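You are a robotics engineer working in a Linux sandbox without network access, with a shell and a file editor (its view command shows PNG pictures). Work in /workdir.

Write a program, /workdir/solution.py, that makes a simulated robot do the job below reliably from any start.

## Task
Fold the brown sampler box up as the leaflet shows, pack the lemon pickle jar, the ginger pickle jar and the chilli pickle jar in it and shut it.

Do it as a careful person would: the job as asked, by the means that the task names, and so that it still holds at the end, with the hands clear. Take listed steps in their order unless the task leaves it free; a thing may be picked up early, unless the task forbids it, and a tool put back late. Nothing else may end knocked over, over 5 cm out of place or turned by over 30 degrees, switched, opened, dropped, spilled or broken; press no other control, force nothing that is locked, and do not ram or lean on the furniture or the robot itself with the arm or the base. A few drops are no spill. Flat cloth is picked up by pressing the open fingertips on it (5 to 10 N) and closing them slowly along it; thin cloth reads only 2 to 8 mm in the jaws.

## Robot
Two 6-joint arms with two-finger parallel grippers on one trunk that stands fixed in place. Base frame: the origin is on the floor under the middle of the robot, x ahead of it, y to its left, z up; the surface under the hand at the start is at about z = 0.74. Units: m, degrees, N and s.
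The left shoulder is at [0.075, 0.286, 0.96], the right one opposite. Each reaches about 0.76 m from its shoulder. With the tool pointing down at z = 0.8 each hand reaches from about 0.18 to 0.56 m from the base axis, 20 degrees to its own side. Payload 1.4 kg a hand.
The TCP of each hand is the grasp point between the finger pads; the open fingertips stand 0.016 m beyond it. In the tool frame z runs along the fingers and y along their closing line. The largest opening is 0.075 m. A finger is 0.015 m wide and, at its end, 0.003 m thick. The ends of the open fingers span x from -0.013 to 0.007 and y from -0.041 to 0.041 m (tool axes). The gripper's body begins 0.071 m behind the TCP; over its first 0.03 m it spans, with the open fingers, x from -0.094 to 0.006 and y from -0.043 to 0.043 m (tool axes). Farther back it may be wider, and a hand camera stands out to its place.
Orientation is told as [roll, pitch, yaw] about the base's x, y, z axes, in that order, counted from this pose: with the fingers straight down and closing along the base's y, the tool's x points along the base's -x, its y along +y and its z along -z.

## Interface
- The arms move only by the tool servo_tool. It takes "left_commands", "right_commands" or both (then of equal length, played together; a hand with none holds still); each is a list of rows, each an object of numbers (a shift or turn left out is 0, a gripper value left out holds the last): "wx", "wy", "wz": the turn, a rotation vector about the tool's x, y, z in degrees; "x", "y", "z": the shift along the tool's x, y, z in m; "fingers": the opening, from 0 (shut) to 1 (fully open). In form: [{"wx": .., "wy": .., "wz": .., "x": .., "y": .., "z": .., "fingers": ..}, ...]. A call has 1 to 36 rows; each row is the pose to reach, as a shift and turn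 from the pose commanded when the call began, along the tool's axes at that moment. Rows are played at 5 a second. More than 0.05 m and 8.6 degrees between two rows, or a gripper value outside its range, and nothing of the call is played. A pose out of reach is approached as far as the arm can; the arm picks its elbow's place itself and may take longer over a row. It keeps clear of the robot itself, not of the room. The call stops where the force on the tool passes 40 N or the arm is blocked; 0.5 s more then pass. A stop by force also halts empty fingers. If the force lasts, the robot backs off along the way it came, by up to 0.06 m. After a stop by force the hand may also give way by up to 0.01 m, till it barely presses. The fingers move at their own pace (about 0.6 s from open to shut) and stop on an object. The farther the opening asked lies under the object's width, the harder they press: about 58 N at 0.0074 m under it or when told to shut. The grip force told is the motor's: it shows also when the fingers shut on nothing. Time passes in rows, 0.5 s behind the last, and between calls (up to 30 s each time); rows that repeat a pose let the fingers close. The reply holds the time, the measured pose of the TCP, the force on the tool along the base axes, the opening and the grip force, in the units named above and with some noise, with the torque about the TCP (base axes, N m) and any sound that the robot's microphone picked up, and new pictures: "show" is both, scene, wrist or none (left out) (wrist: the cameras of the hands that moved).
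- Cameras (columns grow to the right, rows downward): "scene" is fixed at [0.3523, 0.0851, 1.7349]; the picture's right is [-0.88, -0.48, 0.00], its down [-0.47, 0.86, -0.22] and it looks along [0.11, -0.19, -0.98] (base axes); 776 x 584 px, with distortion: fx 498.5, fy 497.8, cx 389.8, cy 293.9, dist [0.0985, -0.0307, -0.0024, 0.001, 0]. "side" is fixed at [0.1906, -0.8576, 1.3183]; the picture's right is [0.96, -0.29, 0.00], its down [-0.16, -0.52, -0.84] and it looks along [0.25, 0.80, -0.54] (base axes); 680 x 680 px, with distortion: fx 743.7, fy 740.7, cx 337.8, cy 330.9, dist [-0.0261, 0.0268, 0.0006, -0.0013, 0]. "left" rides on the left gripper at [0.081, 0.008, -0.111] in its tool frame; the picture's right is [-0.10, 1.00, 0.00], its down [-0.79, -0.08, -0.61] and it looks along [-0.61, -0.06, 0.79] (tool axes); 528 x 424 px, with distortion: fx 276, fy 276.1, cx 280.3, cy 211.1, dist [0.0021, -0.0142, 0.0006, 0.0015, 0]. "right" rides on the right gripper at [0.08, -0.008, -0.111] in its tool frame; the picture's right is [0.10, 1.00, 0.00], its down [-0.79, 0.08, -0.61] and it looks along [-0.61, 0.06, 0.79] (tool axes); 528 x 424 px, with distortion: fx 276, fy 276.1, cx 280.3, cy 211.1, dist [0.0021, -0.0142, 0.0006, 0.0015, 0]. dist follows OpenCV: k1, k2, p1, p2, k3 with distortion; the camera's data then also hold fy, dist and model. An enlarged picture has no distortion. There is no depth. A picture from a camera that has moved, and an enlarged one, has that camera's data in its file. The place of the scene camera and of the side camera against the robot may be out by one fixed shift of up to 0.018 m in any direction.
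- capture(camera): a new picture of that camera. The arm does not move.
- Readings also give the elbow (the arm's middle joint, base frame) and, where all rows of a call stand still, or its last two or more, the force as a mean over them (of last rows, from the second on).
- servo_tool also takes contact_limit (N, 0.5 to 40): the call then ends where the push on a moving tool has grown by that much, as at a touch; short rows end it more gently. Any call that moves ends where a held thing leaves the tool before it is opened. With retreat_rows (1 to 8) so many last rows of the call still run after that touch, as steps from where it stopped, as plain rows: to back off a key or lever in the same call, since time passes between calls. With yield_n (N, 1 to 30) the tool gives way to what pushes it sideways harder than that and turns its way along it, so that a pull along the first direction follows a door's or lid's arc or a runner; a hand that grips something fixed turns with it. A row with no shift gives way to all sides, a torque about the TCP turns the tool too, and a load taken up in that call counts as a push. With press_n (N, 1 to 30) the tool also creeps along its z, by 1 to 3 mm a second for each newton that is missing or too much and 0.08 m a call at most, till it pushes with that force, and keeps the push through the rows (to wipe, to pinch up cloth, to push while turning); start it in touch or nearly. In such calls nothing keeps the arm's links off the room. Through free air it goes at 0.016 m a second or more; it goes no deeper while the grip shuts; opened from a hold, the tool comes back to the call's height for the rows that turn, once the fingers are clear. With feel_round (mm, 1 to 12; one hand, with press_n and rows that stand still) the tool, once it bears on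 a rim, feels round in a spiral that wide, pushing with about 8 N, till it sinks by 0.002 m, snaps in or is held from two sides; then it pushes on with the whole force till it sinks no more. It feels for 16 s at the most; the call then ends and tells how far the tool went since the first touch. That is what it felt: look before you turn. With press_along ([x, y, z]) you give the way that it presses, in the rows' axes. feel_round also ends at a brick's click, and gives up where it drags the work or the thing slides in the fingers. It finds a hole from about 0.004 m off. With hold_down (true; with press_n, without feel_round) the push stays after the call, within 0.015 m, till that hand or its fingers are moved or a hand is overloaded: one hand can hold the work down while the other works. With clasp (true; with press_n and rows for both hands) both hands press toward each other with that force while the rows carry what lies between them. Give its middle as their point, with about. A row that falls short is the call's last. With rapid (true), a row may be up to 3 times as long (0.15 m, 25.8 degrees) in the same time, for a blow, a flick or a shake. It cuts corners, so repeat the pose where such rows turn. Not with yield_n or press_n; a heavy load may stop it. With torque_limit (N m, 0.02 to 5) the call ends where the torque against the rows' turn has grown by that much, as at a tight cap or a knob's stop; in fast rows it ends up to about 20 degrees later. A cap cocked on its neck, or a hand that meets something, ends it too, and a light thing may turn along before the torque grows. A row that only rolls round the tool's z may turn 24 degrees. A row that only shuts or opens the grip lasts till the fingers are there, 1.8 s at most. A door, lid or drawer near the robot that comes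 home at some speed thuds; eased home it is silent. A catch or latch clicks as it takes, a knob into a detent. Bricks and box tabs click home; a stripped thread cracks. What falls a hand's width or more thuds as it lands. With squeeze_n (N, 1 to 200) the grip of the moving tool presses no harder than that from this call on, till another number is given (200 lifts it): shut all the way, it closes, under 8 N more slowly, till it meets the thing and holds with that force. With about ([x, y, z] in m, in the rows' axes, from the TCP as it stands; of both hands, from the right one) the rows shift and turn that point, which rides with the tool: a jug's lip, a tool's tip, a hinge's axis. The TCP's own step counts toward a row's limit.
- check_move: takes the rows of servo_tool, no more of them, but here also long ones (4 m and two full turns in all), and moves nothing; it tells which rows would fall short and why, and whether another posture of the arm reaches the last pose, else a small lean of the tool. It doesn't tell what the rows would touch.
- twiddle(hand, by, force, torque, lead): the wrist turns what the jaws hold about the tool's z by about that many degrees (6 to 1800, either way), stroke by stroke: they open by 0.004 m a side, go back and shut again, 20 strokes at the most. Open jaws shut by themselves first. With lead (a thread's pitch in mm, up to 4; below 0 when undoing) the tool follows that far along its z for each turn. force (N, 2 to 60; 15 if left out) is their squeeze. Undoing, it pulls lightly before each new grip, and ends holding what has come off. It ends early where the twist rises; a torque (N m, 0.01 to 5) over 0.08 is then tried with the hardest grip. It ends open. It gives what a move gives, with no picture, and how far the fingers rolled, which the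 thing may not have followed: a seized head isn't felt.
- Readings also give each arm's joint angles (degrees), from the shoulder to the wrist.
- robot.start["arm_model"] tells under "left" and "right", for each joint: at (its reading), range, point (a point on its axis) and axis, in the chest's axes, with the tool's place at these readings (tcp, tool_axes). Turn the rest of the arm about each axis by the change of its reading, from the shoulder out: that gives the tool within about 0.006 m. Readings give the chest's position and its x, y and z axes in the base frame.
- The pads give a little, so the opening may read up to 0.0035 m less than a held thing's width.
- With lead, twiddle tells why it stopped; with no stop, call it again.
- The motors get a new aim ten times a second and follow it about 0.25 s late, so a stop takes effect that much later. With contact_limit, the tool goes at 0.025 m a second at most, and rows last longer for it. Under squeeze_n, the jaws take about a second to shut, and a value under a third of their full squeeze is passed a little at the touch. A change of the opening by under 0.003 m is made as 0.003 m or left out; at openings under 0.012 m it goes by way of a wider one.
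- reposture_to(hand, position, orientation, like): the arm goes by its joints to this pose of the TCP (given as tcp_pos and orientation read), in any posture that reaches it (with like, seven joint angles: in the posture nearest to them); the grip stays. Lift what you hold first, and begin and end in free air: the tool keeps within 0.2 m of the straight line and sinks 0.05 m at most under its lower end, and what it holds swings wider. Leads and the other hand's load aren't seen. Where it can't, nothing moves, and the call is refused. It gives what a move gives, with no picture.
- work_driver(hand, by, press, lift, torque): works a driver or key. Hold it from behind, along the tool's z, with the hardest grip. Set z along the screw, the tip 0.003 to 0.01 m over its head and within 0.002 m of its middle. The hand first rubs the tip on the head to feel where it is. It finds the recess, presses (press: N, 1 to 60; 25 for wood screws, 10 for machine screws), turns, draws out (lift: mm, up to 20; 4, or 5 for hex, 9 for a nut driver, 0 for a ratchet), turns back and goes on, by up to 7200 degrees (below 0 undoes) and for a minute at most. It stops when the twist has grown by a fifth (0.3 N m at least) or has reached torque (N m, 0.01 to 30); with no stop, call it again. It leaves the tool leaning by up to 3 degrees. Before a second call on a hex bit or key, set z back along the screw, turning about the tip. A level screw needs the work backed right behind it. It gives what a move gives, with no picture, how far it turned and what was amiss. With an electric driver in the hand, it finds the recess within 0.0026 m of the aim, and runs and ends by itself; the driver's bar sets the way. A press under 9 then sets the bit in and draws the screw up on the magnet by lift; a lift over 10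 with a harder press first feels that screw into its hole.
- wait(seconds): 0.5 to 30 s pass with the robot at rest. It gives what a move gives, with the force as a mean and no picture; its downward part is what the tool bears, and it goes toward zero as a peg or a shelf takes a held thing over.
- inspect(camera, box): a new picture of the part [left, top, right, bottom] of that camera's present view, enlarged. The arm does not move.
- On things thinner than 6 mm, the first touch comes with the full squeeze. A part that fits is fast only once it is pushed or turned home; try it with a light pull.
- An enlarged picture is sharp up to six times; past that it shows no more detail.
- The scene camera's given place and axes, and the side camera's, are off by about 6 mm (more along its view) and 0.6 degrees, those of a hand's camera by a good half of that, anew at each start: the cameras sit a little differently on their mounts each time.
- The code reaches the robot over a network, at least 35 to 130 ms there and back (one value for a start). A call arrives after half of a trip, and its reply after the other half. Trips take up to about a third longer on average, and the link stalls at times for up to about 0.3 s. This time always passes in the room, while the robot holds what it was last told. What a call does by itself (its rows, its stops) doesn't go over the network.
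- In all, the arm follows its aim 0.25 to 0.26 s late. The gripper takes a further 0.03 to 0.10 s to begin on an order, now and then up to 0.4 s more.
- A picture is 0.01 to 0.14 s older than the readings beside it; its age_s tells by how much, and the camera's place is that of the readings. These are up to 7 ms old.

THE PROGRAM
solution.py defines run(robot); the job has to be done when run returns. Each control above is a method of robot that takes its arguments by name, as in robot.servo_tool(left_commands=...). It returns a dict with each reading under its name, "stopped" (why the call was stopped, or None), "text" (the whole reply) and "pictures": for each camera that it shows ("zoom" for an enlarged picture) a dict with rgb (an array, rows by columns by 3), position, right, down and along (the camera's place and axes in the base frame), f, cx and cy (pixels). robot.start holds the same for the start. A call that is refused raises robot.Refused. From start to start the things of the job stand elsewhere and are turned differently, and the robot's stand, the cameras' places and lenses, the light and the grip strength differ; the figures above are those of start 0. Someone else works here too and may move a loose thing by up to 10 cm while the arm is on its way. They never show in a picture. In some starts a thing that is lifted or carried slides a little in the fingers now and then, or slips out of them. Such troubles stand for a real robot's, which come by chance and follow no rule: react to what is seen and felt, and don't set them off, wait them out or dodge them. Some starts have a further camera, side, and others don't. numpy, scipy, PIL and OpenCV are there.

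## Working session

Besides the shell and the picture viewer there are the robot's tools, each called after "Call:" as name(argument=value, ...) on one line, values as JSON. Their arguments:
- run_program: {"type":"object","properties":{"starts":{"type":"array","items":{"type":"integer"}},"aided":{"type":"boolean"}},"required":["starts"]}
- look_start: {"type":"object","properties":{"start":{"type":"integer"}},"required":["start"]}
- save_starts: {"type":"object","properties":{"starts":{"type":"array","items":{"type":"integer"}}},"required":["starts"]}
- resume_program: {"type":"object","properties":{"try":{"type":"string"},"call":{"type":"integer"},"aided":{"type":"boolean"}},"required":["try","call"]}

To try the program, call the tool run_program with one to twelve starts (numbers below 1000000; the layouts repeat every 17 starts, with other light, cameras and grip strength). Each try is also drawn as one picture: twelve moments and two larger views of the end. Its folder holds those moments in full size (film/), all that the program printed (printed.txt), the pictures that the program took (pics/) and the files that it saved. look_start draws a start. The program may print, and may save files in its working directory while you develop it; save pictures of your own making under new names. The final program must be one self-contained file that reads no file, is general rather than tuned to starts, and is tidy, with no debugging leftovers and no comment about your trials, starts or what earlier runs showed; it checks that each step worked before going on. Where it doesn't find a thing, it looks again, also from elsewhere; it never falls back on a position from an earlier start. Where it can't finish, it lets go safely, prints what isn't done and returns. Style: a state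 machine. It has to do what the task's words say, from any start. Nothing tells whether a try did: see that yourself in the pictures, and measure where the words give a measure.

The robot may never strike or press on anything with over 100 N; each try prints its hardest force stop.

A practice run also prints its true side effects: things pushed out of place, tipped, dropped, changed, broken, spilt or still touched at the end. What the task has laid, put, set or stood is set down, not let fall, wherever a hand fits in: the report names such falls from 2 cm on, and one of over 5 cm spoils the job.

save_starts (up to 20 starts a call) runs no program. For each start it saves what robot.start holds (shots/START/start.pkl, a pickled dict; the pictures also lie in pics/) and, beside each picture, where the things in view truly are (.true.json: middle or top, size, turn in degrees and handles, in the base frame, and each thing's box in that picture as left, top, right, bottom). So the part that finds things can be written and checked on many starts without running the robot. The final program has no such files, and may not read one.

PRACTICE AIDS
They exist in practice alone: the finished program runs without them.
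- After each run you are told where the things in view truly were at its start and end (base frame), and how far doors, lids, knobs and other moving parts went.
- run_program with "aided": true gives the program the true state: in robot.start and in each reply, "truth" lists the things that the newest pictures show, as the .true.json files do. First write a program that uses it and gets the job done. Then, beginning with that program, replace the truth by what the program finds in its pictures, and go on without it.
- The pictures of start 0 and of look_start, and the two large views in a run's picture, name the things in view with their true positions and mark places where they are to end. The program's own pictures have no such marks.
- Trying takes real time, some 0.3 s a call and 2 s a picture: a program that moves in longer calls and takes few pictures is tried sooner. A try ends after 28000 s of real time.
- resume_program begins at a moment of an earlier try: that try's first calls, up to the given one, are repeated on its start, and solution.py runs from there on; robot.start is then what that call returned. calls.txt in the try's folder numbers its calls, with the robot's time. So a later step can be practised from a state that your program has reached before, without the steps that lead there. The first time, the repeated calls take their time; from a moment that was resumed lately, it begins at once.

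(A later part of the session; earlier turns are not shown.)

```bash
cd /workdir && cat src/m4_hands.py
```

```text
# ---------------------------------------------------------------- moves and looks that all steps share

REST = {'left': Aim(np.array([0.27, 0.27, 0.95]), facing(0)), 'right': Aim(np.array([0.27, -0.42, 0.95]), facing(0))}

# Grips on a jar, each reaching farther than the last: the hand's pitch, and how far the fingertips pass the jar's middle.
GRIPS = ((22, 3), (30, 5), (38, 7), (45, 8), (50, 8), (55, 8), (59, 7), (59, 3))

# How a jar is moved: by which hand, in which grip, and how far the hand is swung round at the jar and at its new place.
Move = collections.namedtuple('Move', 'hand grip swing place last_swing')


def raised(aim, millimetres, opening=None):
    return Aim(aim.tip + UP * millimetres / 1000, aim.R, aim.opening if opening is None else opening)


def withdrawn(aim, millimetres, opening=None):
    return Aim(aim.tip - aim.R[:, 2] * millimetres / 1000, aim.R, aim.opening if opening is None else opening)


class Hands:
    """What the two hands can do with the box, and what they know of it."""

    def __init__(self, robot):
        self.tracker = Tracker()
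        self.rig = Rig(robot, self.tracker)
        self.arms = self.rig.arms
        self.found, self.done, self.pinching, self.failures = set(), set(), set(), collections.Counter()
        self.depth, self.pinch_radius, self.tipped = 0.70, 20, None

    def go(self, hand, aims, **options):
        self.rig.move({hand: aims}, **options)

    def planner(self, hand, opening, without=None, load=0):
        return Planner(self.rig, hand, [self.tracker.jar(jar) for jar in LIDS if jar in self.found - {without}], self.depth, opening, load)

    def travel(self, hand, goal):
        """Goes to an aim by a way that keeps clear of everything."""
        arm = self.arms[hand]
        q, margin, _ = arm.solve(goal)
        require(margin > 0, 'a pose is out of reach')
        opening = arm.width if goal.opening is None else goal.opening
        postures, cut = self.planner(hand, max(opening, arm.width)).route(q)
        require(cut < 0.15, f'the {hand} hand finds no free way')
        aims = [arm.true_pose(q, *arm.chain.forward(q)[:2])._replace(opening=goal.opening) for q in postures[:-1]]
        self.go(hand, aims + [goal], squeeze_n=200)

    def resting(self, hand):
        return np.linalg.norm(self.arms[hand].pose.tip - REST[hand].tip) < 0.04

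    def rest(self, hand):
        if not self.resting(hand):
            self.travel(hand, REST[hand])

    def rest_both(self):
        for hand in HANDS:
            self.rest(hand)

    def view(self, camera):
        return self.rig.view(camera, self.tracker.box.point((-60, 0, 30)))

    def search(self, headings):
        """Finds the box anew in the fixed camera's picture."""
        view, tracker = self.rig.view('scene'), self.tracker
        before, found = tracker.state, []
        for place in spot_box(view.picture, tracker.eye(view), tracker.surface(), tracker.box.origin, headings):
            tracker.put(*place, 10)
            found.append(self.explain([view], 0))
            tracker.state = before
        state = max(found, key=lambda fit: fit[0])[2]
        require(state, 'the box is not to be seen')
        tracker.state = state

    def explain(self, views, slide, guesses=({},), spread=0):
        """The best fit to these views, if the box has slid by about this much: score, support and state."""
        tracker, before, best = self.tracker, self.tracker.state, (0, 0, None)
        for guess in guesses:
            tracker.loosen(slide)
            for crease, angle in guess.items():
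                tracker.expect(crease, angle, spread)
            fits = [fit for view in views if (fit := tracker.observe(view))]
            score = sum(fit['score'] for fit in fits)
            if score > best[0]:
                best = score, min(fit['quality'] for fit in fits), tracker.state
            tracker.state = before
        return best

    def locate(self, *cameras, guesses=({},), spread=9):
        """Looks at the box with these cameras, and searches for it if they do not show it where it was.
        Of several guesses at the angles of its creases, the one that leads to the best fit is taken."""
        views = [self.view(camera) for camera in cameras]
        score, quality, state = self.explain(views, 0, guesses, spread)
        if quality < 0.66:
            slid = self.explain(views, 15, guesses, spread)
            if slid[0] > 1.3 * score + 0.5 and slid[1] > 0.6:
                state = slid[2]
        if state is None:
            if 'scene' not in cameras:
                return self.locate('scene', *cameras, guesses=guesses, spread=spread)
            self.search(self.tracker.heading + np.arange(-40, 41, 5))
            state = self.explain(views, 0, guesses, spread)[2]
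        self.tracker.state = state or self.tracker.state
        if 'scene' in cameras and self.slope() < 85:
            self.notice_moved_jars(views[cameras.index('scene')])

    def slope(self):
        return self.tracker.angle('back') + self.tracker.angle('lid')

    def measure(self, crease, angles, *cameras):
        """The angle of a crease that has been worked and should now be near one of these angles."""
        self.locate(*cameras, guesses=[{crease: angle} for angle in angles])
        return self.tracker.angle(crease)

    def approach(self, hand, goal, *cameras):
        """Goes to goal() and looks, until that place holds still."""
        for _ in range(3):
            aim = goal()
            self.travel(hand, aim)
            self.locate(*cameras, hand)
            if np.linalg.norm(goal().tip - aim.tip) < 0.015:
                return
        raise Trouble('the box does not stay where it was seen')

    def pinch(self, hand, aim, thinnest, thickest, what):
        self.go(hand, [aim._replace(opening=0)] * 4, squeeze_n=200)
        if self.arms[hand].grip < 30:
            self.go(hand, [Aim(opening=0)])
        require(thinnest < self.arms[hand].width < thickest, f'{what} is not in the jaws')

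    def hold_down(self, hand, u, v, pitch):
        """Pins the blank to the table with the shut fingertips."""
        def aim():
            tip = self.tracker.box.point((u, v, 3))
            return Aim(tip, facing(self.arms[hand].radial(tip), pitch), 0)

        self.approach(hand, lambda: raised(aim(), 60))
        self.go(hand, [raised(aim(), z) for z in (25, 12, 6, 2)] + [aim()._replace(force=-UP * n) for n in (6, 12, 18)])

    def lift_off(self, hand):
        self.go(hand, [raised(self.arms[hand].pose, z) for z in (10, 70)])

    def side(self, s, u=0):
        return self.tracker.box.crease((u, s * 81.5, HALF), (0, s, 0), (-1, 0, 0))

    def front(self, v=0):
        return self.tracker.box.crease((86.5, v, HALF), (1, 0, 0), ALONG)

    def on_far_wall(self, angle, opening, radius=20, force=None):
        return self.side(-1, -42).astride(angle, opening, radius, 24, force)

    def press_far_wall(self, angle, newtons):
        """Keeps the pinched far wall at an angle and the tray pressed on the table."""
        self.go('right', [self.on_far_wall(angle, 0, self.pinch_radius, -UP * newtons)], pace=0.3)
        self.tracker.expect('far wall', angle, 2)

    def on_roll(self, v, z, opening, pitch, lean=90):
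        return self.front(v).jaws((-3.5, 0, z - HALF), lean, opening, pitch)

    def take_far_wall(self):
        if 'right' not in self.pinching:
            self.approach('right', lambda: self.on_far_wall(self.tracker.angle('far wall'), 40, 90))
            aim = self.on_far_wall(self.tracker.angle('far wall'), 40)
            self.go('right', [aim])
            self.pinch('right', aim, 1, 4.5, 'the far wall')
            self.pinching.add('right')
            self.pinch_radius = np.linalg.norm(self.side(-1).local(self.arms['right'].pose.tip)[::2])

    def take_front_wall(self):
        if 'left' not in self.pinching:
            self.approach('left', lambda: self.on_roll(10, 85, 40, 35))
            self.go('left', [self.on_roll(10, 12, 40, 35)])
            self.pinch('left', self.on_roll(10, 12, 0, 35), 7.5, 12, 'the front wall')
            self.pinching.add('left')

    def let_go(self, hand):
        """Opens the jaws off the wall that they pinch and draws them back."""
        if hand in self.pinching:
            pose = self.arms[hand].pose._replace(opening=28)
            self.go(hand, [pose] * 3 + [withdrawn(pose, 25), raised(withdrawn(pose, 25), 50)], squeeze_n=200)
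            self.pinching.discard(hand)
            self.tracker.loosen(2)

    def grip_on_box(self, hand):
        """A function that gives the hand's aim for a frame of the box that it holds."""
        box, grip = self.tracker.box, self.arms[hand].pose
        return lambda to: Aim(to.point(box.local(grip.tip)), to.axes @ box.axes.T @ grip.R)

    def way_to(self, place):
        return np.linspace((*self.tracker.box.origin[:2], self.tracker.heading), place, 7)

    def swept(self, *places):
        """The points of the table that the box passes over on its way to these places, with room to fold and to hold it."""
        u, v, _ = self.tracker.outline.cloud.T
        needed = self.tracker.outline.cloud[(u < 135) & (np.abs(v) < 105) | ('front wall' not in self.done)]
        return cKDTree(np.vstack([lying(*at).point(needed)[:, :2] for place in places for at in self.way_to(place)]))

    def carry(self, hand, place):
        """Slides the box, which the hand has pinched, to another place."""
        require(not self.jars_near(self.swept(place), 0.02), 'a jar stands in the way')
        aim_for, places = self.grip_on_box(hand), self.way_to(place)
        if np.abs((places[-1] - places[0]) / (0.005, 0.005, 2)).max() > 1:
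            aims = [raised(aim_for(lying(*at)), 2) for at in places]
            self.go(hand, aims + [raised(aims[-1], -2)], pace=0.5)
            self.tracker.put(*place, 4)
            self.locate('scene', hand)

    # ---- jars

    def jars_near(self, points, distance):
        return [jar for jar in LIDS if jar not in self.done and points.query(self.tracker.jar(jar)[:2])[0] < distance]

    def notice_moved_jars(self, view):
        for jar in self.found - self.done:
            seen = spot_lid(view.picture, self.tracker.eye(view), jar)
            if seen and seen[1] > 0.7 and np.linalg.norm((seen[0] - self.tracker.jar(jar))[:2]) > 0.025:
                self.tracker.put_jar(jar, seen[0], 10)

    def see_jars(self, camera):
        view = self.rig.view(camera)
        self.tracker.observe(view)
        seen = {jar for jar in LIDS if self.tracker.sight(view, jar)}
        self.found |= seen
        return seen

    def look_out(self, hand, place):
        """Brings the hand's camera to where it has this place in view, and tells the jars that it sees."""
        arm = self.arms[hand]
        azimuth, distance = arm.radial(place), np.linalg.norm((place - arm.chain.points[0])[:2])
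        tip = place + UP * 0.11 - rot(UP, azimuth)[:, 0] * max(distance - 0.57, 0.01)
        self.travel(hand, Aim(tip, facing(azimuth, np.clip((distance - 0.38) * 160, 10, 30)), 75))
        return self.see_jars(hand)

    def find_jars(self, wanted):
        missing = set(wanted) - self.see_jars('scene')
        for hand, x, y in (('left', 0.55, 0.1), ('right', 0.58, -0.08), ('left', 0.42, -0.05), ('right', 0.4, -0.3)):
            if missing:
                missing -= self.look_out(hand, np.array([x, y, TABLE]))
                self.rest(hand)
        require(not missing, 'not to be seen: the jar of ' + ' and '.join(sorted(missing)))
        self.depth = max([self.depth] + [self.tracker.jar(jar)[:2].sum() + 0.035 for jar in wanted])

    def jar_aim(self, hand, place, grip, swing, opening=68):
        """The fingertips astride a jar; the flatter the hand, the higher, so that its camera clears the table."""
        (c, s), azimuth = cs(grip[0]), self.arms[hand].radial(place) + swing
        height = np.clip(23 + 90 * s - 138 * c, 11, 34)
        return Aim(place + rot(UP, azimuth) @ (grip[1], 0, height) / 1000, facing(azimuth, grip[0]), opening)

    def grasps(self, jar):
        """Ways to take a jar, the best first: merit, hand, grip and swing."""
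        place, options = self.tracker.jar(jar), []
        for hand in HANDS:
            planner = self.planner(hand, 68, jar)
            for (rank, grip), swing in itertools.product(enumerate(GRIPS), (0, 25, -25)):
                aim = self.jar_aim(hand, place, grip, swing)
                room = planner.rate([self.above(aim), aim], ignore=('table', 'arm'))
                if room > -5:
                    options.append((min(room, 12) - 2.2 * rank - 0.1 * abs(swing) + 3 * (hand == 'left'), hand, grip, swing))
        return sorted(options, reverse=True)

    @staticmethod
    def above(aim):
        return raised(withdrawn(aim, 30), 55 - 30 * -aim.R[2, 2])

    def plan_move(self, jar, targets):
        """The best way to bring a jar to one of the targets (places, with the hand's azimuth there or None)."""
        for _, hand, grip, swing in self.grasps(jar):
            planner = self.planner(hand, 56, jar)
            for place, azimuth in targets:
                if np.linalg.norm((place - self.arms[hand].chain.points[0])[:2]) < 0.51 + grip[0] / 250:
                    for to in (0, 25, -25) if azimuth is None else (azimuth - self.arms[hand].radial(place),):
                        aim = self.jar_aim(hand, place, grip, to)
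                        if planner.rate([aim, raised(aim, 66)], ignore=('table', 'wall', 'arm')) > 0:
                            return Move(hand, grip, swing, place, to)
        return None

    def look_at_jar(self, hand, jar):
        """Looks at a jar with the hand that is to move it; tells whether it stands where it was seen before."""
        place = self.tracker.jar(jar)
        self.rest(HANDS[1 - HANDS.index(hand)])
        require(jar in self.look_out(hand, place), f'the {jar} jar is not where it was seen')
        return np.linalg.norm(self.tracker.jar(jar) - place) < 0.02

    def pick(self, jar, move):
        """Grips a jar as planned; tells whether it did, which it does not if the jar turns out to stand elsewhere."""
        hand = move.hand
        if not self.look_at_jar(hand, jar):
            return False
        place = self.tracker.jar(jar)
        self.travel(hand, self.above(self.jar_aim(hand, place, move.grip, move.swing, 75)))
        self.see_jars(hand)
        if np.linalg.norm(self.tracker.jar(jar) - place) > 0.015:
            return False
        aim = self.jar_aim(hand, self.tracker.jar(jar), move.grip, move.swing)
        self.go(hand, [self.above(aim), withdrawn(aim, 15), aim], pace=0.5)
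        self.pinch(hand, aim, 38, 47, f'the {jar} jar')
        return True

    def set_down(self, jar, move):
        """Carries a gripped jar upright, no higher than it must, and stands it at the planned place."""
        def between(k, height):
            swing = move.swing + (move.last_swing - move.swing) * k
            return raised(self.jar_aim(hand, begin + (move.place - begin) * k, move.grip, swing, 0), height)

        hand, begin, shares = move.hand, self.tracker.jar(jar), np.linspace(0, 1, 12)
        planner = self.planner(hand, 46, jar, 0.024)
        height = next((h for h in (18, 52) if planner.rate([between(k, h) for k in shares], ignore=('table', 'wall')) > 6), 66)
        self.go(hand, [between(k, height) for k in shares[[0, 3, 5, 8, 11]]] + [between(1, z) for z in (12, 5, 1, -1, -1)], pace=0.6, holding=True)
        require(self.arms[hand].width > 38, f'the {jar} jar slipped out of the jaws')
        self.tracker.put_jar(jar, move.place, 4)
        aim = between(1, 0)._replace(opening=54)
        self.go(hand, [aim] * 3 + [raised(aim, 25), raised(withdrawn(aim, 15), 70)])

    def nudging(self, hand, jar, beyond, pushed):
        """The shut fingers on their side, at arm's length, with their straight edge against a jar that they have pushed this far."""
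        shoulder, place, side = self.arms[hand].chain.points[0], self.tracker.jar(jar), 1 if hand == 'right' else -1
        distance = np.linalg.norm((place - shoulder)[:2])
        heading = self.arms[hand].radial(place) + side * (pushed - 28) / 1000 / distance / RAD
        tip = np.r_[shoulder[:2], TABLE + 0.021] + rot(UP, heading)[:, 0] * (distance + beyond / 1000)
        return Aim(tip, frame(facing(heading, 68)[:, 2], rot(UP, heading)[:, 1] * side), 0)

    def nudge_jar(self, jar):
        """Pushes a jar that is too far off for a grip sideways, towards the other arm."""
        ways = []
        for hand, beyond, far in itertools.product(HANDS, (14, 11, 8, 5, 2, -1), (75, 50)):
            room = self.planner(hand, 0, jar).rate([self.nudging(hand, jar, beyond, pushed) for pushed in (-16, 25, far)], ignore=('table', 'arm'))
            if room > 0:
                ways.append((min(room, 15) / 2 + beyond + far / 10, hand, beyond, far))
        require(ways, f'the {jar} jar is out of reach')
        _, hand, beyond, far = max(ways)
        if self.look_at_jar(hand, jar):
            aims = [self.nudging(hand, jar, beyond, pushed) for pushed in [-16] + steps(-16, far, 6) + [far - 14]]
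            self.travel(hand, raised(aims[0], 45))
            self.go(hand, [raised(aims[0], 15)] + aims + [raised(aims[-1], 45)], pace=0.5)
            self.tracker.put_jar(jar, aims[-2].tip + aims[-2].R[:, 0] * 0.028, 15)
            self.rest(hand)

    def shift_jar(self, jar, keep_clear):
        """Stands a jar at the nearest free place within easy reach that keeps clear of these points."""
        if not self.grasps(jar):
            return self.nudge_jar(jar)
        begin, others = self.tracker.jar(jar), [self.tracker.jar(other) for other in LIDS if other != jar]
        spots = [np.array([(a + b) / 2, (a - b) / 2, TABLE]) for a in np.arange(self.depth, 0.5, -0.02) for b in np.arange(0.33, 0.68, 0.02)]
        spots = [spot for spot in spots if keep_clear.query(spot[:2])[0] > 0.038 and np.linalg.norm(spot - others, axis=1).min() > 0.052
                 and min(np.linalg.norm((spot - arm.chain.points[0])[:2]) for arm in self.arms.values()) < 0.645]
        spots.sort(key=lambda spot: np.linalg.norm(spot - begin) + 8 * max(0.075 - np.linalg.norm(spot - others, axis=1).min(), 0))
        move = self.plan_move(jar, [(spot, None) for spot in spots[:30]])
        require(move, f'there is no way to move the {jar} jar')
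        if self.pick(jar, move):
            self.set_down(jar, move)
            self.see_jars(move.hand)
```

```bash
cd /workdir && sed -n 1,330p src/m5_job.py
```

```text
# ---------------------------------------------------------------- the job

# Where the box is worked on (x, y, heading), so that both arms reach the part in hand.
EAR_PLACE = (0.402, -0.05, 55)
ROLL_PLACE = (0.335, -0.125, 53)
TIP_PLACE = (0.41, -0.03, 48)
WING_PLACE = (0.415, -0.03, 60)
SHUT_PLACE = (0.396, -0.028, 75)

# The steps of the job in their order: the state that begins each, and what it gets done.
STEPS = (('side_walls', ('far wall', 'near wall')), ('back_ears', ('near back ear', 'far back ear')),
         ('front_ears', ('near front ear', 'far front ear')), ('roll_front', ('front wall',)), ('back_wall', ('back wall',)),
         ('crease_lid', ('lid crease',)), ('wings', ('near wing', 'far wing')), ('flap', ('flap',)), ('pack', tuple(LIDS)),
         ('lower_lid', ('flap in the tray',)), ('press_lid', ('shut lid',)))

# The least angles at which the creases have to stay for the later steps.
LEAST = {'near back ear': 84, 'far back ear': 84, 'near front ear': 62, 'far front ear': 70, 'near wing': 86, 'far wing': 86, 'flap': 52}

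POCKETS = ((-30, -42), (26, -12), (-30, 16))


class Job(Hands):
    """The state machine: each state does one step, checks it and names the next state."""

    def survey(self):
        self.rest_both()
        self.search(np.arange(-180, 180, 5))
        self.see_jars('scene')
        for hand, views in (('right', ((40, 0, 35), (20, 20, -35))), ('left', ((60, 20, 35), (90, 30, -35)))):
            for u, v, lean in views:
                tip = self.tracker.box.point((u, v, 130))
                tip[:2] = np.clip(tip[:2], (0.34, -0.07), (0.42, 0.05))
                R = facing(self.arms[hand].radial(tip), 15) @ rot([1, 0, 0], lean * 0.6) @ rot(UP, lean)
                self.travel(hand, Aim(tip, R, 75))
                self.see_jars(hand)
            self.rest(hand)
        return self.clear_table

    def clear_table(self):
        """Moves those jars aside that stand where the box is going to be worked on."""
        places = (TIP_PLACE, WING_PLACE, SHUT_PLACE) if 'front wall' in self.done else (EAR_PLACE, ROLL_PLACE)
        if 'flap' not in self.done:
            self.find_jars([jar for jar in LIDS if jar not in self.done])
            swept = self.swept(*places)
            if in_the_way := self.jars_near(swept, 0.031):
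                for jar in sorted(in_the_way, key=lambda jar: -self.tracker.jar(jar)[:2].sum()):
                    self.shift_jar(jar, swept)
                self.rest_both()
                return self.clear_table
        return self.next_step()

    def next_step(self):
        return next(getattr(self, state) for state, parts in STEPS if not self.done.issuperset(parts))

    # ---- side walls

    def side_walls(self):
        """Chooses a wall that is still to be raised, and the place on it where the right hand has most room."""
        todo = [s for s in (-1, 1) if SIDES[s] + ' wall' not in self.done]
        if not todo:
            return self.next_step()
        planner, options = self.planner('right', 74), []
        for top, u, s in itertools.product((145, 135), (0, -25, 25, -50, 50), todo):
            crease = self.side(s, u)
            aims = [crease.finger(np.array([-14, 0, z]), 87, 74) for z in (60, 0)] + [self.clawing(crease, np.zeros(3), top + 3, 45, 27)]
            room = min(25, planner.rate(aims, ignore=('table', 'card')))
            options.append((room - (145 - top) + self.tracker.angle(SIDES[s] + ' wall'), s, u, top))
        room, *self.hook = max(options, key=lambda option: option[0])
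        if room < 0 and len(todo) == 2:
            return self.pull_blank
        require(room > -30, 'the side wall is out of reach')
        return self.claw_wall

    def pull_blank(self):
        """Draws the flat blank closer, with both fingertips on the table behind its far edge or its front edge."""
        def behind(pitch, gap, z, newtons=0):
            tip = self.tracker.box.point(np.add(edge, np.multiply(outward, gap)) + UP * z)
            return Aim(tip, facing(bearing(self.tracker.box.axes @ outward), pitch), 75, -UP * newtons)

        offset = self.tracker.box.local(lying(*EAR_PLACE).origin)
        edge, outward = min((((-72, -131, 0), (0, -1, 0)), ((192.6, 0, 0), (1, 0, 0))), key=lambda option: offset @ option[1])
        stroke = np.clip(-offset @ outward, 30, 130)
        ways = [(hand, pitch) for pitch in (10, 20, 30, 40) for hand in ('right', 'left') if self.planner(hand, 75).rate(
            [behind(pitch, 24, 60), behind(pitch, 24, 0), behind(pitch, -stroke, 0)], ignore=('table', 'card', 'leaflet', 'arm')) > 3]
        require(ways, 'the blank is out of reach')
        hand, pitch = ways[0]
        self.approach(hand, lambda: behind(pitch, 18, 60), 'scene')
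        self.go(hand, [behind(pitch, 18, z) for z in (25, 12, 6, 2)] + [behind(pitch, 18, 1, 4)] * 2)
        level = self.tracker.box.local(self.arms[hand].pose.tip)[2]
        self.go(hand, [behind(pitch, gap, level, 3) for gap in steps(18, 6 - stroke, 6)] + [behind(pitch, 10 - stroke, z) for z in (level, 15, 70)])
        self.tracker.put(*self.tracker.box.point(np.multiply(outward, -stroke))[:2], self.tracker.heading, 12)
        self.locate('scene', hand)
        self.rest(hand)
        return self.clear_table

    @staticmethod
    def clawing(crease, tip, lean, gap, newtons):
        """The jaws shut on a wall's width, the inner finger pressed into the crease; less so, once the wall has risen."""
        k = ramp(lean, 105, 140)
        return crease.finger(tip, lean, gap, gap - 8, force=-way(90 + 14 * k) * newtons * (1 - 0.2 * k))

    def over_wall(self, x, z, gap, newtons=0, pitch=0):
        """The jaws upright across the chosen side wall, told by the inner fingertip."""
        return self.side(*self.hook[:2]).finger(np.array([x, 0, z]), 86.5, gap, pitch=pitch, force=-UP * newtons)._replace(at=None)

    def claw_wall(self):
        """One finger stands in the crease, the other hooks the wall's edge, and the hand leans inward.
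        The wall keeps half of that bend, so that it takes a few strokes."""
        def inner_tip():
            return crease.local(arm.pose.tip) - way(86.5 - 90) * arm.width / 2

        (s, u, top), arm = self.hook, self.arms['right']
        wall = SIDES[s] + ' wall'
        self.approach('right', lambda: self.over_wall(-14, 45, 73.5), *(['scene'] if self.tracker.angle(wall) < 15 else []))
        crease, angle = self.side(s, u), self.tracker.angle(wall)
        if angle > 36:
            return self.pinch_wall
        self.go('right', [self.over_wall(-14, z, 73.5) for z in (25, 12, 6, 3)] + [self.over_wall(-14, 2, 73.5, n) for n in (5, 10, 10)])
        level = inner_tip()[2]
        newtons, span = 27 - 5 * ramp(angle, 5, 25) - self.failures['claw_wall'], 49.5 * cs(angle)[0]
        self.go('right', [self.over_wall(-10, level, 61.5, 12)] + [self.over_wall(-3, level, 49.5, n) for n in (12, 12, newtons, newtons)])
        self.tracker.loosen(2, **{wall: 15})
        self.go('right', [Aim(opening=gap) for gap in steps(49.5, span - 10, 3.5) + [span - 10] for _ in range(3)], squeeze_n=24)
        width, tip = arm.width, inner_tip()
        self.go('right', [self.clawing(crease, tip, lean, width, newtons) for lean in [88.5] + steps(88.5, top, 6) + [top] * 2])
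        self.go('right', [crease.finger(tip, top, 57.5, force=-UP * 10)] * 2 + [crease.finger(tip + UP * 5, top, 59.5)]
                + [crease.finger(tip + (-9, 0, 8), lean, 68) for lean in steps(top, 86.5)] + [self.over_wall(-14, 45, 73.5)], squeeze_n=200)
        self.measure(wall, (angle / 2 + 28, angle, 72), 'right')
        return self.claw_wall

    def pinch_wall(self):
        """The jaws rise with the edge of the steep wall while they close, which turns it upright between them."""
        wall = SIDES[self.hook[0]] + ' wall'
        self.go('right', [self.over_wall(*at, pitch=16) for at in ((-14, 20, 73.5), (-14, 7, 73.5), (-8, 6, 55))])
        self.go('right', [self.over_wall(*at, pitch=16) for at in ((-5, 6, 45), (-4, 12, 34), (-3, 16, 24), (-3, 18, 15), (-3, 18, 8))], pace=0.15)
        self.pinch('right', self.side(*self.hook[:2]).astride(88, 0, 16, 16), 1, 4.5, f'the {wall}')
        self.tracker.expect(wall, 86, 3)
        self.tracker.loosen(4)
        self.locate('right')
        self.carry('right', EAR_PLACE)
        return self.bend_wall

    def bend_wall(self):
        """Bends the pinched wall far enough inward that it stays up."""
        def astride(angle, opening, radius=16):
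            return crease.astride(angle, opening, radius, 16)

        s = self.hook[0]
        wall, crease = SIDES[s] + ' wall', self.side(s, self.tracker.box.local(self.arms['right'].pose.tip)[0])
        self.go('right', [astride(angle, 0) for angle in steps(88, 145)])
        self.rig.wait(15)
        require(self.arms['right'].width > 1, f'the {wall} slipped out of the jaws')
        self.go('right', [astride(angle, 0) for angle in steps(145, 82)] + [astride(82, 30, radius) for radius in (17, 25, 85)])
        self.tracker.loosen(4)
        require(self.measure(wall, (76, 45), 'right', 'scene') > 60, f'the {wall} does not stay up')
        self.done.add(wall)
        return self.side_walls

    # ---- ears

    def back_ears(self):
        self.place_tray(EAR_PLACE)
        self.hold_down('left', 165, 20, 25)
        for s in SIDES:
            self.fold_ear('right', f'{SIDES[s]} back ear', lambda: self.back_ear_aims(s))
        self.lift_off('left')
        return self.front_ears

    def place_tray(self, place):
        """Brings the tray back to its place, should it have slid away."""
        if np.abs((self.way_to(place)[0] - place) / (0.01, 0.012, 4)).max() > 1:
            self.take_far_wall()
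            self.carry('right', place)
            self.let_go('right')

    def front_ears(self):
        self.rest('left')
        self.take_far_wall()
        self.press_far_wall(84, 12)
        self.fold_ear('left', 'near front ear', self.near_front_ear_aims)
        self.fold_ear('left', 'far front ear', self.far_front_ear_aims)
        self.press_far_wall(84, 0)
        return self.roll_front

    def fold_ear(self, hand, ear, aims):
        if ear not in self.done:
            self.approach(hand, lambda: aims()[0])
            self.go(hand, aims())
            self.tracker.loosen(2, **{ear.split()[0] + ' wall': 6})
            require(self.measure(ear, (LEAST[ear] + 8, 50, 10), hand, 'scene') > LEAST[ear], f'the {ear} does not stay in')
            self.done.add(ear)

    def at_ear(self, s, end, along, inside, height=26, gap=0, lean=86, pitch=0, yaw=0, push=(0, 0)):
        """The inner fingertip, told from the hinge of an ear at the back (end -1) or the front (end 1)."""
        wall, crease, beyond = self.tracker.angle(SIDES[s] + ' wall'), self.side(s, end * 83.2), ALONG * -end
        inward, (c, n) = way(wall + 90), cs(pitch)
        tip = way(wall) * height + inward * inside + beyond * along
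        aim = crease.aim(tip, -way(lean) * c - ALONG * n, rot(np.cross(beyond, inward), yaw) @ ALONG, gap, beyond * push[0] + inward * push[1], tip)
        return aim._replace(tip=aim.tip + aim.R[:, 1] * np.sign(aim.R[:, 1] @ crease.axes[:, 0]) * gap / 2000)

    def back_ear_aims(self, s):
        """One finger sweeps the ear round and squeezes it against the side wall, which the other finger backs.
        The hand leans away from the ear at first, so that it pushes low down and does not tip the wall over."""
        def sweep(angle, height=26):
            c, n = cs(angle)
            return self.at_ear(s, -1, 45 * c + 12 * ramp(angle, 50, 100), np.interp(angle, (70, 150), (45, 40)) * n - 5 * c, height,
                               np.interp(angle, (20, 75, 100, 150), (0, 58, 57, 36)), np.interp(angle, (-20, 15, 30, 80), (82, 67, 67, 86)),
                               np.interp(angle, (20, 80), (10 - 10 * s, 28)), np.interp(angle, (10, 45, 60, 100), (22, 48, 48, 0)), np.array([-n, c]) * 2.5 * ramp(angle, 0, 60))

        def astride(along, inside, gap, pitch=28, height=24):
            return self.at_ear(s, -1, along, inside, height, gap, pitch=pitch)

        return [sweep(-20, 75), sweep(-20, 45)] + [sweep(angle) for angle in [-20] + steps(-20, 150, 10)] \
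            + [astride(-30, 20, 32), astride(-41, 12, 24)] + [astride(-41, 4.5, 6)._replace(opening=0)] * 5 \
            + [astride(-41, 14, 26)] * 2 + [astride(-41, 14, 26, 25, 55), astride(-35, 14, 26, 15, 80)]

    def near_front_ear_aims(self):
        def sweep(angle, height=26):
            c, n = cs(angle)
            inside = 43 * n - 5 * c
            return self.at_ear(1, 1, 44 * c + 8 * ramp(angle, 0, 70), inside, height, max(0, inside + 12), np.interp(angle, (30, 110), (60, 86)),
                               10 - 6 * ramp(angle, 0, 70), 0, np.array([-n, c]) * 2.5 * ramp(angle, 0, 60))

        return [sweep(-20, 75), sweep(-20, 45)] + [sweep(angle) for angle in [-20] + steps(-20, 140, 10) + [140] * 4] \
            + [self.at_ear(1, 1, -27, 30, height, 42, pitch=pitch) for height, pitch in ((26, 4), (50, 8), (75, 14))]

    def far_front_ear_aims(self):
        """The shut fingers draw the ear in and press it against its wall, which the other hand holds."""
        def sweep(angle, height=28):
            c, n = cs(angle)
            crease = self.front(-84 + 46 * n - 14 * max(c, 0) + 9 * ramp(angle, 100, 150))
            return crease.jaws((46 * c - 3.3, 0, height), 75, 0, np.interp(angle, (0, 90, 140), (32, 26, 33)), np.array([-n, c, 0]) * 3 * ramp(angle, 0, 60))

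        return [sweep(-15, 80), sweep(-15, 50)] + [sweep(angle) for angle in [-15] + steps(-15, 165, 10) + [165] * 4 + steps(165, 115)] + [sweep(115, 85)]

    # ---- front wall

    def get_under_front(self):
        """Sets the near wall upright; then the right hand lifts the tray so that the left fingers get under the front wall."""
        def beside(angle, up=0):
            return self.side(1, 45).jaws(way(angle) * 38 + way(angle - 90) * 5 + UP * up, min(angle, 86) / 2 + 40, 0)

        def low(u, z):
            return self.front(25).jaws((u - 86.5, 0, z - HALF), 47, 0, 18)

        self.approach('left', lambda: beside(40, 45))
        self.go('left', [beside(40)] + [beside(angle) for angle in steps(40, 96) + [96] * 3 + steps(96, 55, 3)] + [beside(40), beside(40, 45)])
        self.tracker.expect('near wall', 73, 4)
        self.approach('left', lambda: low(205, 70))
        grip = self.arms['right'].pose
        self.go('right', [raised(grip, 26)._replace(R=rot(self.tracker.box.axes[:, 1], -6) @ grip.R)], pace=0.25)
        self.go('left', [low(212, 40), low(210, 11), low(168, 9)])
        self.go('right', [raised(grip, 12)], pace=0.3)

    def roll_front(self):
        """One left finger raises the front wall and rolls the inner wall over the ears; the other backs the front wall.
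        The inner wall is rocked on the way, which lets an ear that it has caught creep back into its place."""
        def behind(front, roll, closing=0):
            """The inner finger behind the inner wall, with the front wall at one angle and the roll at another."""
            radius = 23 + 10 * max(ramp(front, 55, 90), ramp(roll, 22, 60)) + 8 * ramp(roll, 130, 155)
            tip = way(front) * 49.1 + way(front + roll / 2) * 6.9 + way(front + roll) * radius + way(front + roll - 90) * 3
            lean, gap = np.interp(closing, (90, 135, 158), (60, 85, 91)), np.interp(closing, (90, 135, 158), (60, 41, 28))
            return self.front(25).finger(tip, lean - 13 * ramp(roll, 22, 10), gap * ramp(roll, 22, 72), pitch=16)

        self.take_far_wall()
        self.carry('right', ROLL_PLACE)
        front, roll = self.tracker.angle('front'), min(90, self.tracker.angle('top') + self.tracker.angle('inner'))
        if front < 20:
            self.get_under_front()
            front, roll = 5, 10
        else:
            entry = behind(front - 8, roll - 12)
            self.travel('left', withdrawn(entry, 60))
            self.go('left', [entry])
        self.press_far_wall(76, 15)
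        self.go('left', [behind(a, max(roll, 10 + a * 0.13)) for a in steps(front, 90, 7)])
        self.press_far_wall(88, 15)
        self.go('left', [behind(90, a) for a in steps(max(roll, 22), 90) + [100, 112, 112, 100, 88, 88] * 4])
        self.go('left', [behind(90, a, a) for a in steps(84, 152, 6)])
        for _ in range(3):
            if self.arms['left'].width > 10.8:
                self.go('left', [behind(90, 158, 158)] * 3 + [self.on_roll(25, z, opening, 16, lean) for z, opening, lean in ((10, 18, 90), (11, 10, 88))]
                        + [self.on_roll(25, 12, 0, 16, 87)] * 4)
        require(7.5 < self.arms['left'].width < 11.5, 'the front wall does not roll shut')
        self.pinching.add('left')
        for name, angle in (('front', 90), ('top', 64), ('inner', 116), ('near wall', 89), ('far wall', 89), ('near front ear', 90), ('far front ear', 90)):
            self.tracker.expect(name, angle, 2)
        self.locate('left')
        self.go('left', [self.on_roll(25, 20, 13, 16)] * 2 + [self.on_roll(42, 20, 13, 35)] + [self.on_roll(42, 20, 8.3, 35)] * 4)
        self.press_far_wall(88, 0)
        self.let_go('right')
        return self.lock_front

    def on_top(self, u, v, z, newtons=0, lean=(0, 0.1)):
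        return self.tracker.box.aim((u, v, z), (*lean, -1), (-1, 0, 0), 0, -UP * newtons)

    def lock_front(self):
        """The left hand keeps the roll together while the right fingertips press its tabs into the slots."""
        def on_top(z, newtons=0):
            return self.on_top(81.5, -48, z, newtons)

        self.approach('right', lambda: on_top(85))
        self.rig.heard = ''
        self.go('right', [on_top(z) for z in (66, 60, 56)] + [on_top(53, n) for n in (4, 8, 12)])
        for newtons in (18, 23, 27, 29, 31, 31, 33, 33):
            if 'click' not in self.rig.heard:
                self.go('right', [on_top(52, newtons - 2), on_top(52, newtons)])
                self.rig.wait(2)
        self.go('right', [on_top(55), on_top(100)])
        require('click' in self.rig.heard, 'the tabs did not click into their slots')
        self.done.add('front wall')
        for name, angle in (('front', 89.5), ('top', 77), ('inner', 102), ('near wall', 89), ('far wall', 89), ('near front ear', 90), ('far front ear', 90)):
            self.tracker.lock(name, angle)
        self.rest('right')
        self.let_go('left')
        return self.back_wall

    # ---- back wall, wings and flap

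    def prepare_tipping(self):
        """Sets up the function that tips the tray, which the left hand holds, about a line across it: it gives the
        tray's frame and the hand's aim. The tray slides on the table meanwhile, so that the hand stays within reach."""
        box, aim_for = self.tracker.box, self.grip_on_box('left')

        def tipped(angle, hinge):
            c, s = cs(angle)
            axes, edge = box.axes @ rot(ALONG, -angle), box.point((hinge + (83 - hinge) * (1 - c) + 30 * s, 0, 0))
            tray = Frame(edge - axes[:, 0] * hinge / 1000, axes)
            return tray, aim_for(tray)._replace(at=edge - box.axes[:, 0] * 0.049)
        self.tipped = tipped
```

```bash
cd /workdir && sed -n 330,600p src/m5_job.py; cat src/m6_run.py
```

```text
        self.tipped = tipped

    def level_tray(self):
        """Lays the tray flat again, if the left hand holds it tipped."""
        if self.tipped:
            tipped, self.tipped = self.tipped, None
            tray, flat = tipped(0, 0)
            angle = -rotvec(self.arms['left'].pose.R @ flat.R.T) @ tray.axes[:, 1] / RAD
            if abs(angle) > 4:
                self.go('left', [tipped(a, 88 if angle < 0 else -86.5)[1] for a in steps(angle, 0, 5)])

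    def back_wall(self):
        """Tips the tray up onto its back wall, which lies on the table."""
        self.take_front_wall()
        self.carry('left', TIP_PLACE)
        self.prepare_tipping()
        course = [(a, 6 * ramp(a, 0, 25)) for a in steps(0, 89, 5) + [89] * 6] + [(a, 2 * ramp(a, 40, 89)) for a in steps(89, 0, 6)]
        self.go('left', [self.tipped(angle, -86.5)[1]._replace(force=-UP * newtons) for angle, newtons in course])
        self.level_tray()
        require(self.arms['left'].width > 7, 'the box slipped out of the jaws')
        self.tracker.loosen(4)
        require(self.measure('back', (35, 18, 0), 'scene', 'left') > 6, 'the back wall does not stay bent')
        self.done.add('back wall')
        return self.crease_lid

    def on_flap(self, lid, v, lean, opening, out=0):
        """The jaws astride the flap of a lid in this frame, leaning at an angle to the table."""
        slope = math.degrees(math.atan2(-lid.axes[2, 0], lid.axes[2, 2]))
        return withdrawn(lid.crease((-298.4, v, 0), (-1, 0, 0), ALONG).astride(lean - slope, opening, 18, 25), out)

    def crease_lid(self):
        """The left hand offers the flap to the right one, which bends the lid over while it keeps the back wall down."""
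        def offered(opening, out=0):
            return self.on_flap(self.tracker.panel('lid'), -20, self.slope() + self.tracker.angle('flap') + 25, opening, out)

        self.take_front_wall()
        self.carry('left', WING_PLACE)
        self.prepare_tipping()
        tipped, flat = self.tipped, self.tracker.box
        self.go('left', [tipped(angle, 88)[1] for angle in steps(0, -25, 5)])
        try:
            self.tracker.box = tipped(-25, 88)[0]
            self.tracker.loosen(3, back=8, lid=4)
            self.approach('right', lambda: offered(70, 55), 'scene')
            self.go('right', [offered(70), offered(40), offered(12)])
            self.pinch('right', offered(0), 1, 4.5, 'the flap')
        finally:
            self.tracker.box = flat
        start = -25, self.tracker.angle('back'), self.tracker.angle('lid')
        course = [*np.linspace(start, (0, 15, 70), 7), *np.linspace((0, 15, 70), (15, 0, 114), 7), *[(15, 0, 114)] * 6,
                  *np.linspace((15, 0, 114), (0, 32, 56), 7)]
        ways = {'left': [], 'right': []}
        for angle, back, lid in course:
            tray, aim = tipped(angle, 88 if angle < 0 else -135.4)
            ways['left'].append(aim)
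            ways['right'].append(self.on_flap(self.tracker.panel('lid', tray, back=back, lid=lid), -20, back + lid - angle, 0))
        self.rig.move(ways)
        last = ways['right'][-1]._replace(opening=30)
        self.go('right', [last] * 2 + [withdrawn(last, 45)])
        self.level_tray()
        self.tracker.expect('back', 28, 12)
        self.tracker.loosen(3, flap=4)
        require(self.measure('lid', (58, 35, 5), 'scene', 'right', 'left') > 30, 'the lid does not stay bent')
        self.done.add('lid crease')
        return self.wings

    def lid(self, slope=None):
        """The frame of the lid as it stands, or as it would stand if it were pushed to this slope."""
        back, lid = self.tracker.angle('back'), self.tracker.angle('lid')
        change = 0 if slope is None else slope - back - lid
        return self.tracker.panel('lid', back=back + 0.25 * change, lid=lid + 0.75 * change)

    def wings(self):
        self.take_front_wall()
        self.carry('left', WING_PLACE)
        for s in SIDES:
            wing = SIDES[s] + ' wing'
            if self.tracker.angle(wing) < 50:
                self.bend_wing(s)
            for _ in range(3):
                if wing not in self.done:
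                    self.squeeze_wing(s)
            require(wing in self.done, f'the {wing} does not stay in')
        return self.flap

    def bend_wing(self, s):
        wing = SIDES[s] + ' wing'

        def on_wing(angle, opening, slope=70, out=0):
            tip = self.lid(slope).crease((-257, s * 77, 0), (0, s, 0), (-1, 0, 0)).point(way(angle) * 20)
            crease = self.lid(70).crease((-257, s * 77, 0), (0, s, 0), (-1, 0, 0))
            return withdrawn(crease.aim(np.zeros(3), -ALONG, -way(angle), opening)._replace(tip=tip), out)

        self.tracker.loosen(1, back=2, lid=4)
        self.approach('right', lambda: on_wing(self.tracker.angle(wing), 60, self.slope(), 70), 'scene')
        angle, slope = self.tracker.angle(wing), self.slope()
        self.go('right', [on_wing(angle, 60, slope)] + [on_wing(angle, 60 - 45 * k, slope + (70 - slope) * k) for k in (0.3, 0.6, 1)])
        self.pinch('right', on_wing(angle, 0), 1, 4.5, f'the {wing}')
        self.go('right', [on_wing(a, 0) for a in steps(angle, 138) + [138] * 2 + steps(138, 75)] + [on_wing(75, 16)] * 2 + [on_wing(75, 25, out=70)])
        self.tracker.expect(wing, 72, 8)
        self.tracker.loosen(2, back=5, lid=7)
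        self.locate('scene', 'right')
        require(self.tracker.angle(wing) > 50, f'the {wing} does not stay bent')

    def squeeze_wing(self, s):
        """One finger stays behind the lid while the other sweeps the wing over and squeezes it flat against the lid."""
        wing = SIDES[s] + ' wing'

        def astride(v, inner, outer, newtons=0, out=0):
            aim = self.lid(min(self.slope(), 78)).aim((0, 0, 0), (1, 0, 0), (0, -s, 0), inner - outer, (0, -s * newtons, 0))
            return aim._replace(tip=self.lid().point((-253 - out, s * v, (inner + outer) / 2)))

        self.approach('right', lambda: astride(112, 33, -20, out=80))
        self.go('right', [astride(112, 33, -20)])
        self.go('right', [astride(*step) for step in ((90, 33, -20, 1), (78, 33, -16, 3), (66, 30, -12, 3.5), (56, 26, -8, 3.5),
                                                     (50, 19, -5, 3), (45, 13, -3, 2), (40, 11, -3, 2))], pace=0.25)
        self.go('right', [astride(40, 4.5, -1.5)._replace(opening=0)] * 8)
        flat = 2 < self.arms['right'].width < 9
        self.go('right', [astride(56, 15, -10), astride(80, 30, -15), astride(104, 30, -15), astride(104, 30, -15, out=90)])
        self.tracker.expect(wing, 91 if flat else 80, 4)
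        self.tracker.loosen(2, back=3, lid=5)
        self.locate('scene', 'right')
        if flat and self.tracker.angle(wing) > LEAST[wing]:
            self.done.add(wing)

    def flap(self):
        def on_flap(slope, lean, opening, out=0):
            return self.on_flap(self.lid(slope), 25, lean, opening, out)

        def standing(opening, out=0):
            return on_flap(self.slope(), self.slope() + self.tracker.angle('flap') - 8, opening, out)

        self.take_front_wall()
        self.rest('right')
        self.carry('left', SHUT_PLACE)
        if 'flap' not in self.done:
            self.approach('right', lambda: standing(70, 55))
            self.go('right', [standing(70), standing(40), standing(12)])
            lean = 68 + self.tracker.angle('flap')
            self.pinch('right', on_flap(68, lean, 0), 1, 4.5, 'the flap')
            self.go('right', [on_flap(*at, 0) for at in np.vstack([np.linspace((68, lean), (22, 160), 12), np.linspace((22, 160), (54, 123), 6)])]
                    + [on_flap(54, 123, 20)] * 2 + [on_flap(54, 123, 30, 60)])
            self.tracker.loosen(2, back=5, lid=9)
            self.rest('right')
            require(self.measure('flap', (68, 30, 0), 'scene', 'left') > LEAST['flap'], 'the flap does not stay bent')
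            self.done.add('flap')
        self.let_go('left')
        return self.pack

    # ---- jars and lid

    def packed(self, jar):
        return np.abs(self.tracker.box.local(self.tracker.jar(jar))[:2]).max() < 68

    def pack(self):
        self.rest_both()
        self.find_jars([jar for jar in LIDS if jar not in self.done])
        for _ in range(8):
            outside = [jar for jar in LIDS if not self.packed(jar)]
            if not outside:
                return self.lower_lid
            taken = [self.tracker.box.local(self.tracker.jar(jar))[:2] for jar in LIDS if jar not in outside]
            pocket = max(POCKETS, key=lambda pocket: min([50] + [np.linalg.norm(other - pocket) for other in taken]))
            target = self.tracker.box.point((*pocket, 3)), self.tracker.heading - 90
            moves = [(move.grip, jar, move) for jar in outside if (move := self.plan_move(jar, [target]))]
            if moves:
                self.pack_jar(*min(moves)[1:])
            else:
                self.shift_jar(max(outside, key=lambda jar: self.grasps(jar)[:1]), self.swept(SHUT_PLACE))
                self.find_jars(outside)
        raise Trouble('the jars do not stay in the box')

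    def pack_jar(self, jar, move):
        if self.pick(jar, move):
            self.set_down(jar, move)
            self.tracker.loosen(1)
            require(jar in self.see_jars(move.hand) | self.see_jars('scene') and self.packed(jar), f'the {jar} jar is not in the box')
            self.done.add(jar)

    def at_back(self, u, z, lean=16, newtons=0, pitch=8):
        """The right hand behind the box, wide open, told by its lower fingertip."""
        crease = self.tracker.box.crease((-86.5, 0, HALF), (-1, 0, 0), ALONG)
        return crease.finger(np.array([-86.5 - u, 0, z - HALF]), lean, -75, pitch=pitch, force=unit([-1, 0, -0.3]) * newtons)

    def at_front(self, u, z, lean=50, gap=0, force=None):
        """The left hand before the box, told by its upper fingertip."""
        return self.front().finger(np.array([u - 86.5, 0, z - HALF]), lean, gap, pitch=22, force=force)

    def lower_lid(self):
        """One right finger raises the back wall and the other brings the lid down, until the wings are in the tray.
        The left fingers keep the box from sliding away."""
        self.approach('left', lambda: self.at_front(125, 80))
        self.go('left', [self.at_front(115, 44), self.at_front(87, 44)], pace=0.5)
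        self.tracker.loosen(1)
        low = ramp(self.slope(), 72, 46)
        self.approach('right', lambda: self.at_back(-210 - 80 * low, 25 + 15 * low, 26 + 9 * low, 0, 8 + 7 * low))
        self.go('right', [self.at_back(-210, 25, 26), self.at_back(-180, 11, 19)]
                + [self.at_back(u, z) for u, z in ((-160, 11), (-140, 11), (-122, 11), (-119, 19), (-116, 27))])
        push = ((-112, 31, 2), (-108, 33, 3), (-104, 34, 4), (-100, 34, 5), (-96, 34, 6), (-92, 34, 7), (-88, 34, 7), (-88, 34, 7))
        self.rig.move({'left': [self.at_front(87, 44, force=np.array([-n, 0, 0])) for _, _, n in push],
                       'right': [self.at_back(u, z, 16, n) for u, z, n in push]})
        self.go('right', [self.at_back(-88, 34, lean, 6) for lean in steps(16, 56, 5)])
        self.go('left', [self.at_front(u, 44) for u in (92, 100, 125)] + [self.at_front(135, 60)])
        self.tracker.loosen(6, flap=4)
        self.locate('left', 'scene', guesses=[dict(back=86, lid=70), dict(back=70, lid=65)])
        require(self.slope() > 148 and min(self.tracker.angle(SIDES[s] + ' wing') for s in SIDES) > 75, 'the wings did not go in')
        return self.tuck_flap

    def tuck_flap(self):
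        """The left hand straddles the lid's front edge: one finger holds the flap in while the other presses the lid down."""
        def astride(gape, flap, clear=0, lower=None):
            edge = (-86.5, 0, HALF) + way(180 - back) * 48.9 + way(gape) * 163
            upper = edge - way(gape) * 22 + way(gape + 90) * (HALF + clear)
            u, _, z = upper - (lower or edge + way(gape - flap) * 21 + way(gape - flap + 90) * (HALF + clear))
            return self.at_front(upper[0], upper[2], math.degrees(math.atan2(-u, z)), math.hypot(u, z))

        back, gape, flap = self.tracker.angle('back'), 180 - self.slope(), self.tracker.angle('flap')
        self.go('left', [self.at_front(135, 90), withdrawn(astride(gape, flap, 12), 45), astride(gape, flap, 12), astride(gape, flap, 3)]
                + [astride(*angles) for angles in np.linspace((gape, flap), (20, 118), 8)] + [astride(angle, 118) for angle in (20, 18, 16, 14, 12, 12)])
        self.go('left', [astride(gape, 90, 0, (u, 0, z)) for gape, u, z in ((11.5, 76, 67), (11, 86, 70), (10, 100, 69), (8, 110, 62), (5, 112, 54), (2, 112, 46), (0, 112, 41))])
        self.rig.move({'left': [astride(10, 90, 0, (112, 0, 68)), self.at_front(115, 120, 60, 60)],
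                       'right': [withdrawn(self.arms['right'].pose, millimetres) for millimetres in (20, 80)]})
        self.tracker.loosen(6)
        self.look_at_lid()
        require(self.slope() > 168, 'the flap did not go in')
        self.done.add('flap in the tray')
        return self.press_lid

    def look_at_lid(self):
        self.locate('left', 'scene', spread=3, guesses=[dict(back=back, lid=lid, flap=flap) for back, lid, flap in (
            (87, 93, 88), (87, 85, 90), (86, 74, 72), (65, 62, 70), (45, 55, 70))])

    def press_lid(self):
        """Presses the lid and the front wall's top home."""
        def on_top(u, z, newtons=0):
            return self.on_top(u, 0, z, newtons, (0.3, -0.15))

        self.rest('left')
        self.approach('right', lambda: on_top(62, 110))
        for u, newtons in ((60, 10), (85, 20)):
            self.go('right', [on_top(u, z) for z in (80, 70, 62, 57)] + [on_top(u, 54, newtons * k) for k in (0.3, 0.6) + (1,) * 6] + [on_top(u, 80)])
        self.rest('right')
        return self.inspect

    def inspect(self):
        self.travel('left', self.at_front(115, 120, 60, 60))
        self.tracker.loosen(3)
        self.look_at_lid()
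        require(self.slope() > 175, 'the lid does not stay shut')
        self.done.add('shut lid')
        self.rest('left')
        return None
    # ---- the machine

    def free_hand(self, hand):
        """Lets go of whatever the hand holds, without dropping it, and draws the hand back."""
        arm = self.arms[hand]
        if arm.grip > 8 and 38 < arm.width < 45 and arm.pose.tip[2] > TABLE + 0.02:
            with contextlib.suppress(Trouble):
                self.go(hand, [raised(arm.pose, 11 - (arm.pose.tip[2] - TABLE) * 1000)], contact_limit=12)
        pose = arm.pose._replace(opening=min(arm.width + 14, 75) if arm.width > 1 else 0)
        if not self.resting(hand):
            for aims in ([pose] * 3, [withdrawn(pose, 30)], [raised(withdrawn(pose, 30), 50)]):
                with contextlib.suppress(Trouble):
                    self.go(hand, aims, squeeze_n=200)
        self.pinching.discard(hand)

    def free_hands(self):
        self.free_hand('right')
        with contextlib.suppress(Trouble):
            self.level_tray()
        self.free_hand('left')
        for hand in ('right', 'left', 'right'):
            with contextlib.suppress(Trouble):
                self.rest(hand)

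    def recover(self):
        """With the hands clear, looks at how things stand, and strikes off what has come undone."""
        self.free_hands()
        if not self.found:
            return self.survey
        tracker = self.tracker
        tracker.loosen(10, **{name: 10 for name in NAMES[1:] if tracker.angle(name) > 10})
        if self.done.issuperset(LIDS):
            self.travel('left', self.at_front(115, 120, 60, 60))
            self.look_at_lid()
            self.done.discard('flap in the tray')
            if self.slope() > 168:
                self.done.add('flap in the tray')
                return self.press_lid
        else:
            self.look_round()
        self.done -= {name for name, least in LEAST.items() if tracker.angle(name) < least - 8 and ('ear' not in name or tracker.angle('front') < 20)}
        return self.clear_table

    def look_round(self):
        """Finds the box again, with the fixed camera and with a hand above it."""
        rolled = 'front wall' not in self.done and 'far front ear' in self.done
        guesses = [dict(front=a, top=b / 2, inner=b / 2) for a, b in ((2, 2), (25, 15), (48, 50), (50, 95), (88, 95), (88, 170))] if rolled else [{}]
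        self.locate('scene', guesses=guesses)
        tip = self.tracker.box.point((40, 0, 160))
        tip[:2] = np.clip(tip[:2], (0.34, -0.07), (0.42, 0.05))
        self.travel('left', Aim(tip, facing(self.arms['left'].radial(tip), 15), 75))
        self.locate('left', 'scene', guesses=guesses)
        self.rest('left')

    def work(self, state):
        """Runs the states. After a step that went wrong it recovers and goes on with the first step that is not done."""
        visits = collections.Counter()
        while state and max(self.failures.values(), default=0) < 5:
            visits[state.__name__] += 1
            try:
                require(visits[state.__name__] < 25, 'no headway')
                state = state()
            except Trouble as trouble:
                print(f'{state.__name__}: {trouble}')
                self.failures[state.__name__] += 1
                state = self.recover
        if state:
            self.free_hands()
            print('Not done:', ', '.join(part + ' jar' * (part in LIDS) for _, parts in STEPS for part in parts if part not in self.done))
        else:
            print('The box is folded, packed and shut.')


def run(robot):
    job = Job(robot)
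    job.work(job.survey)
```

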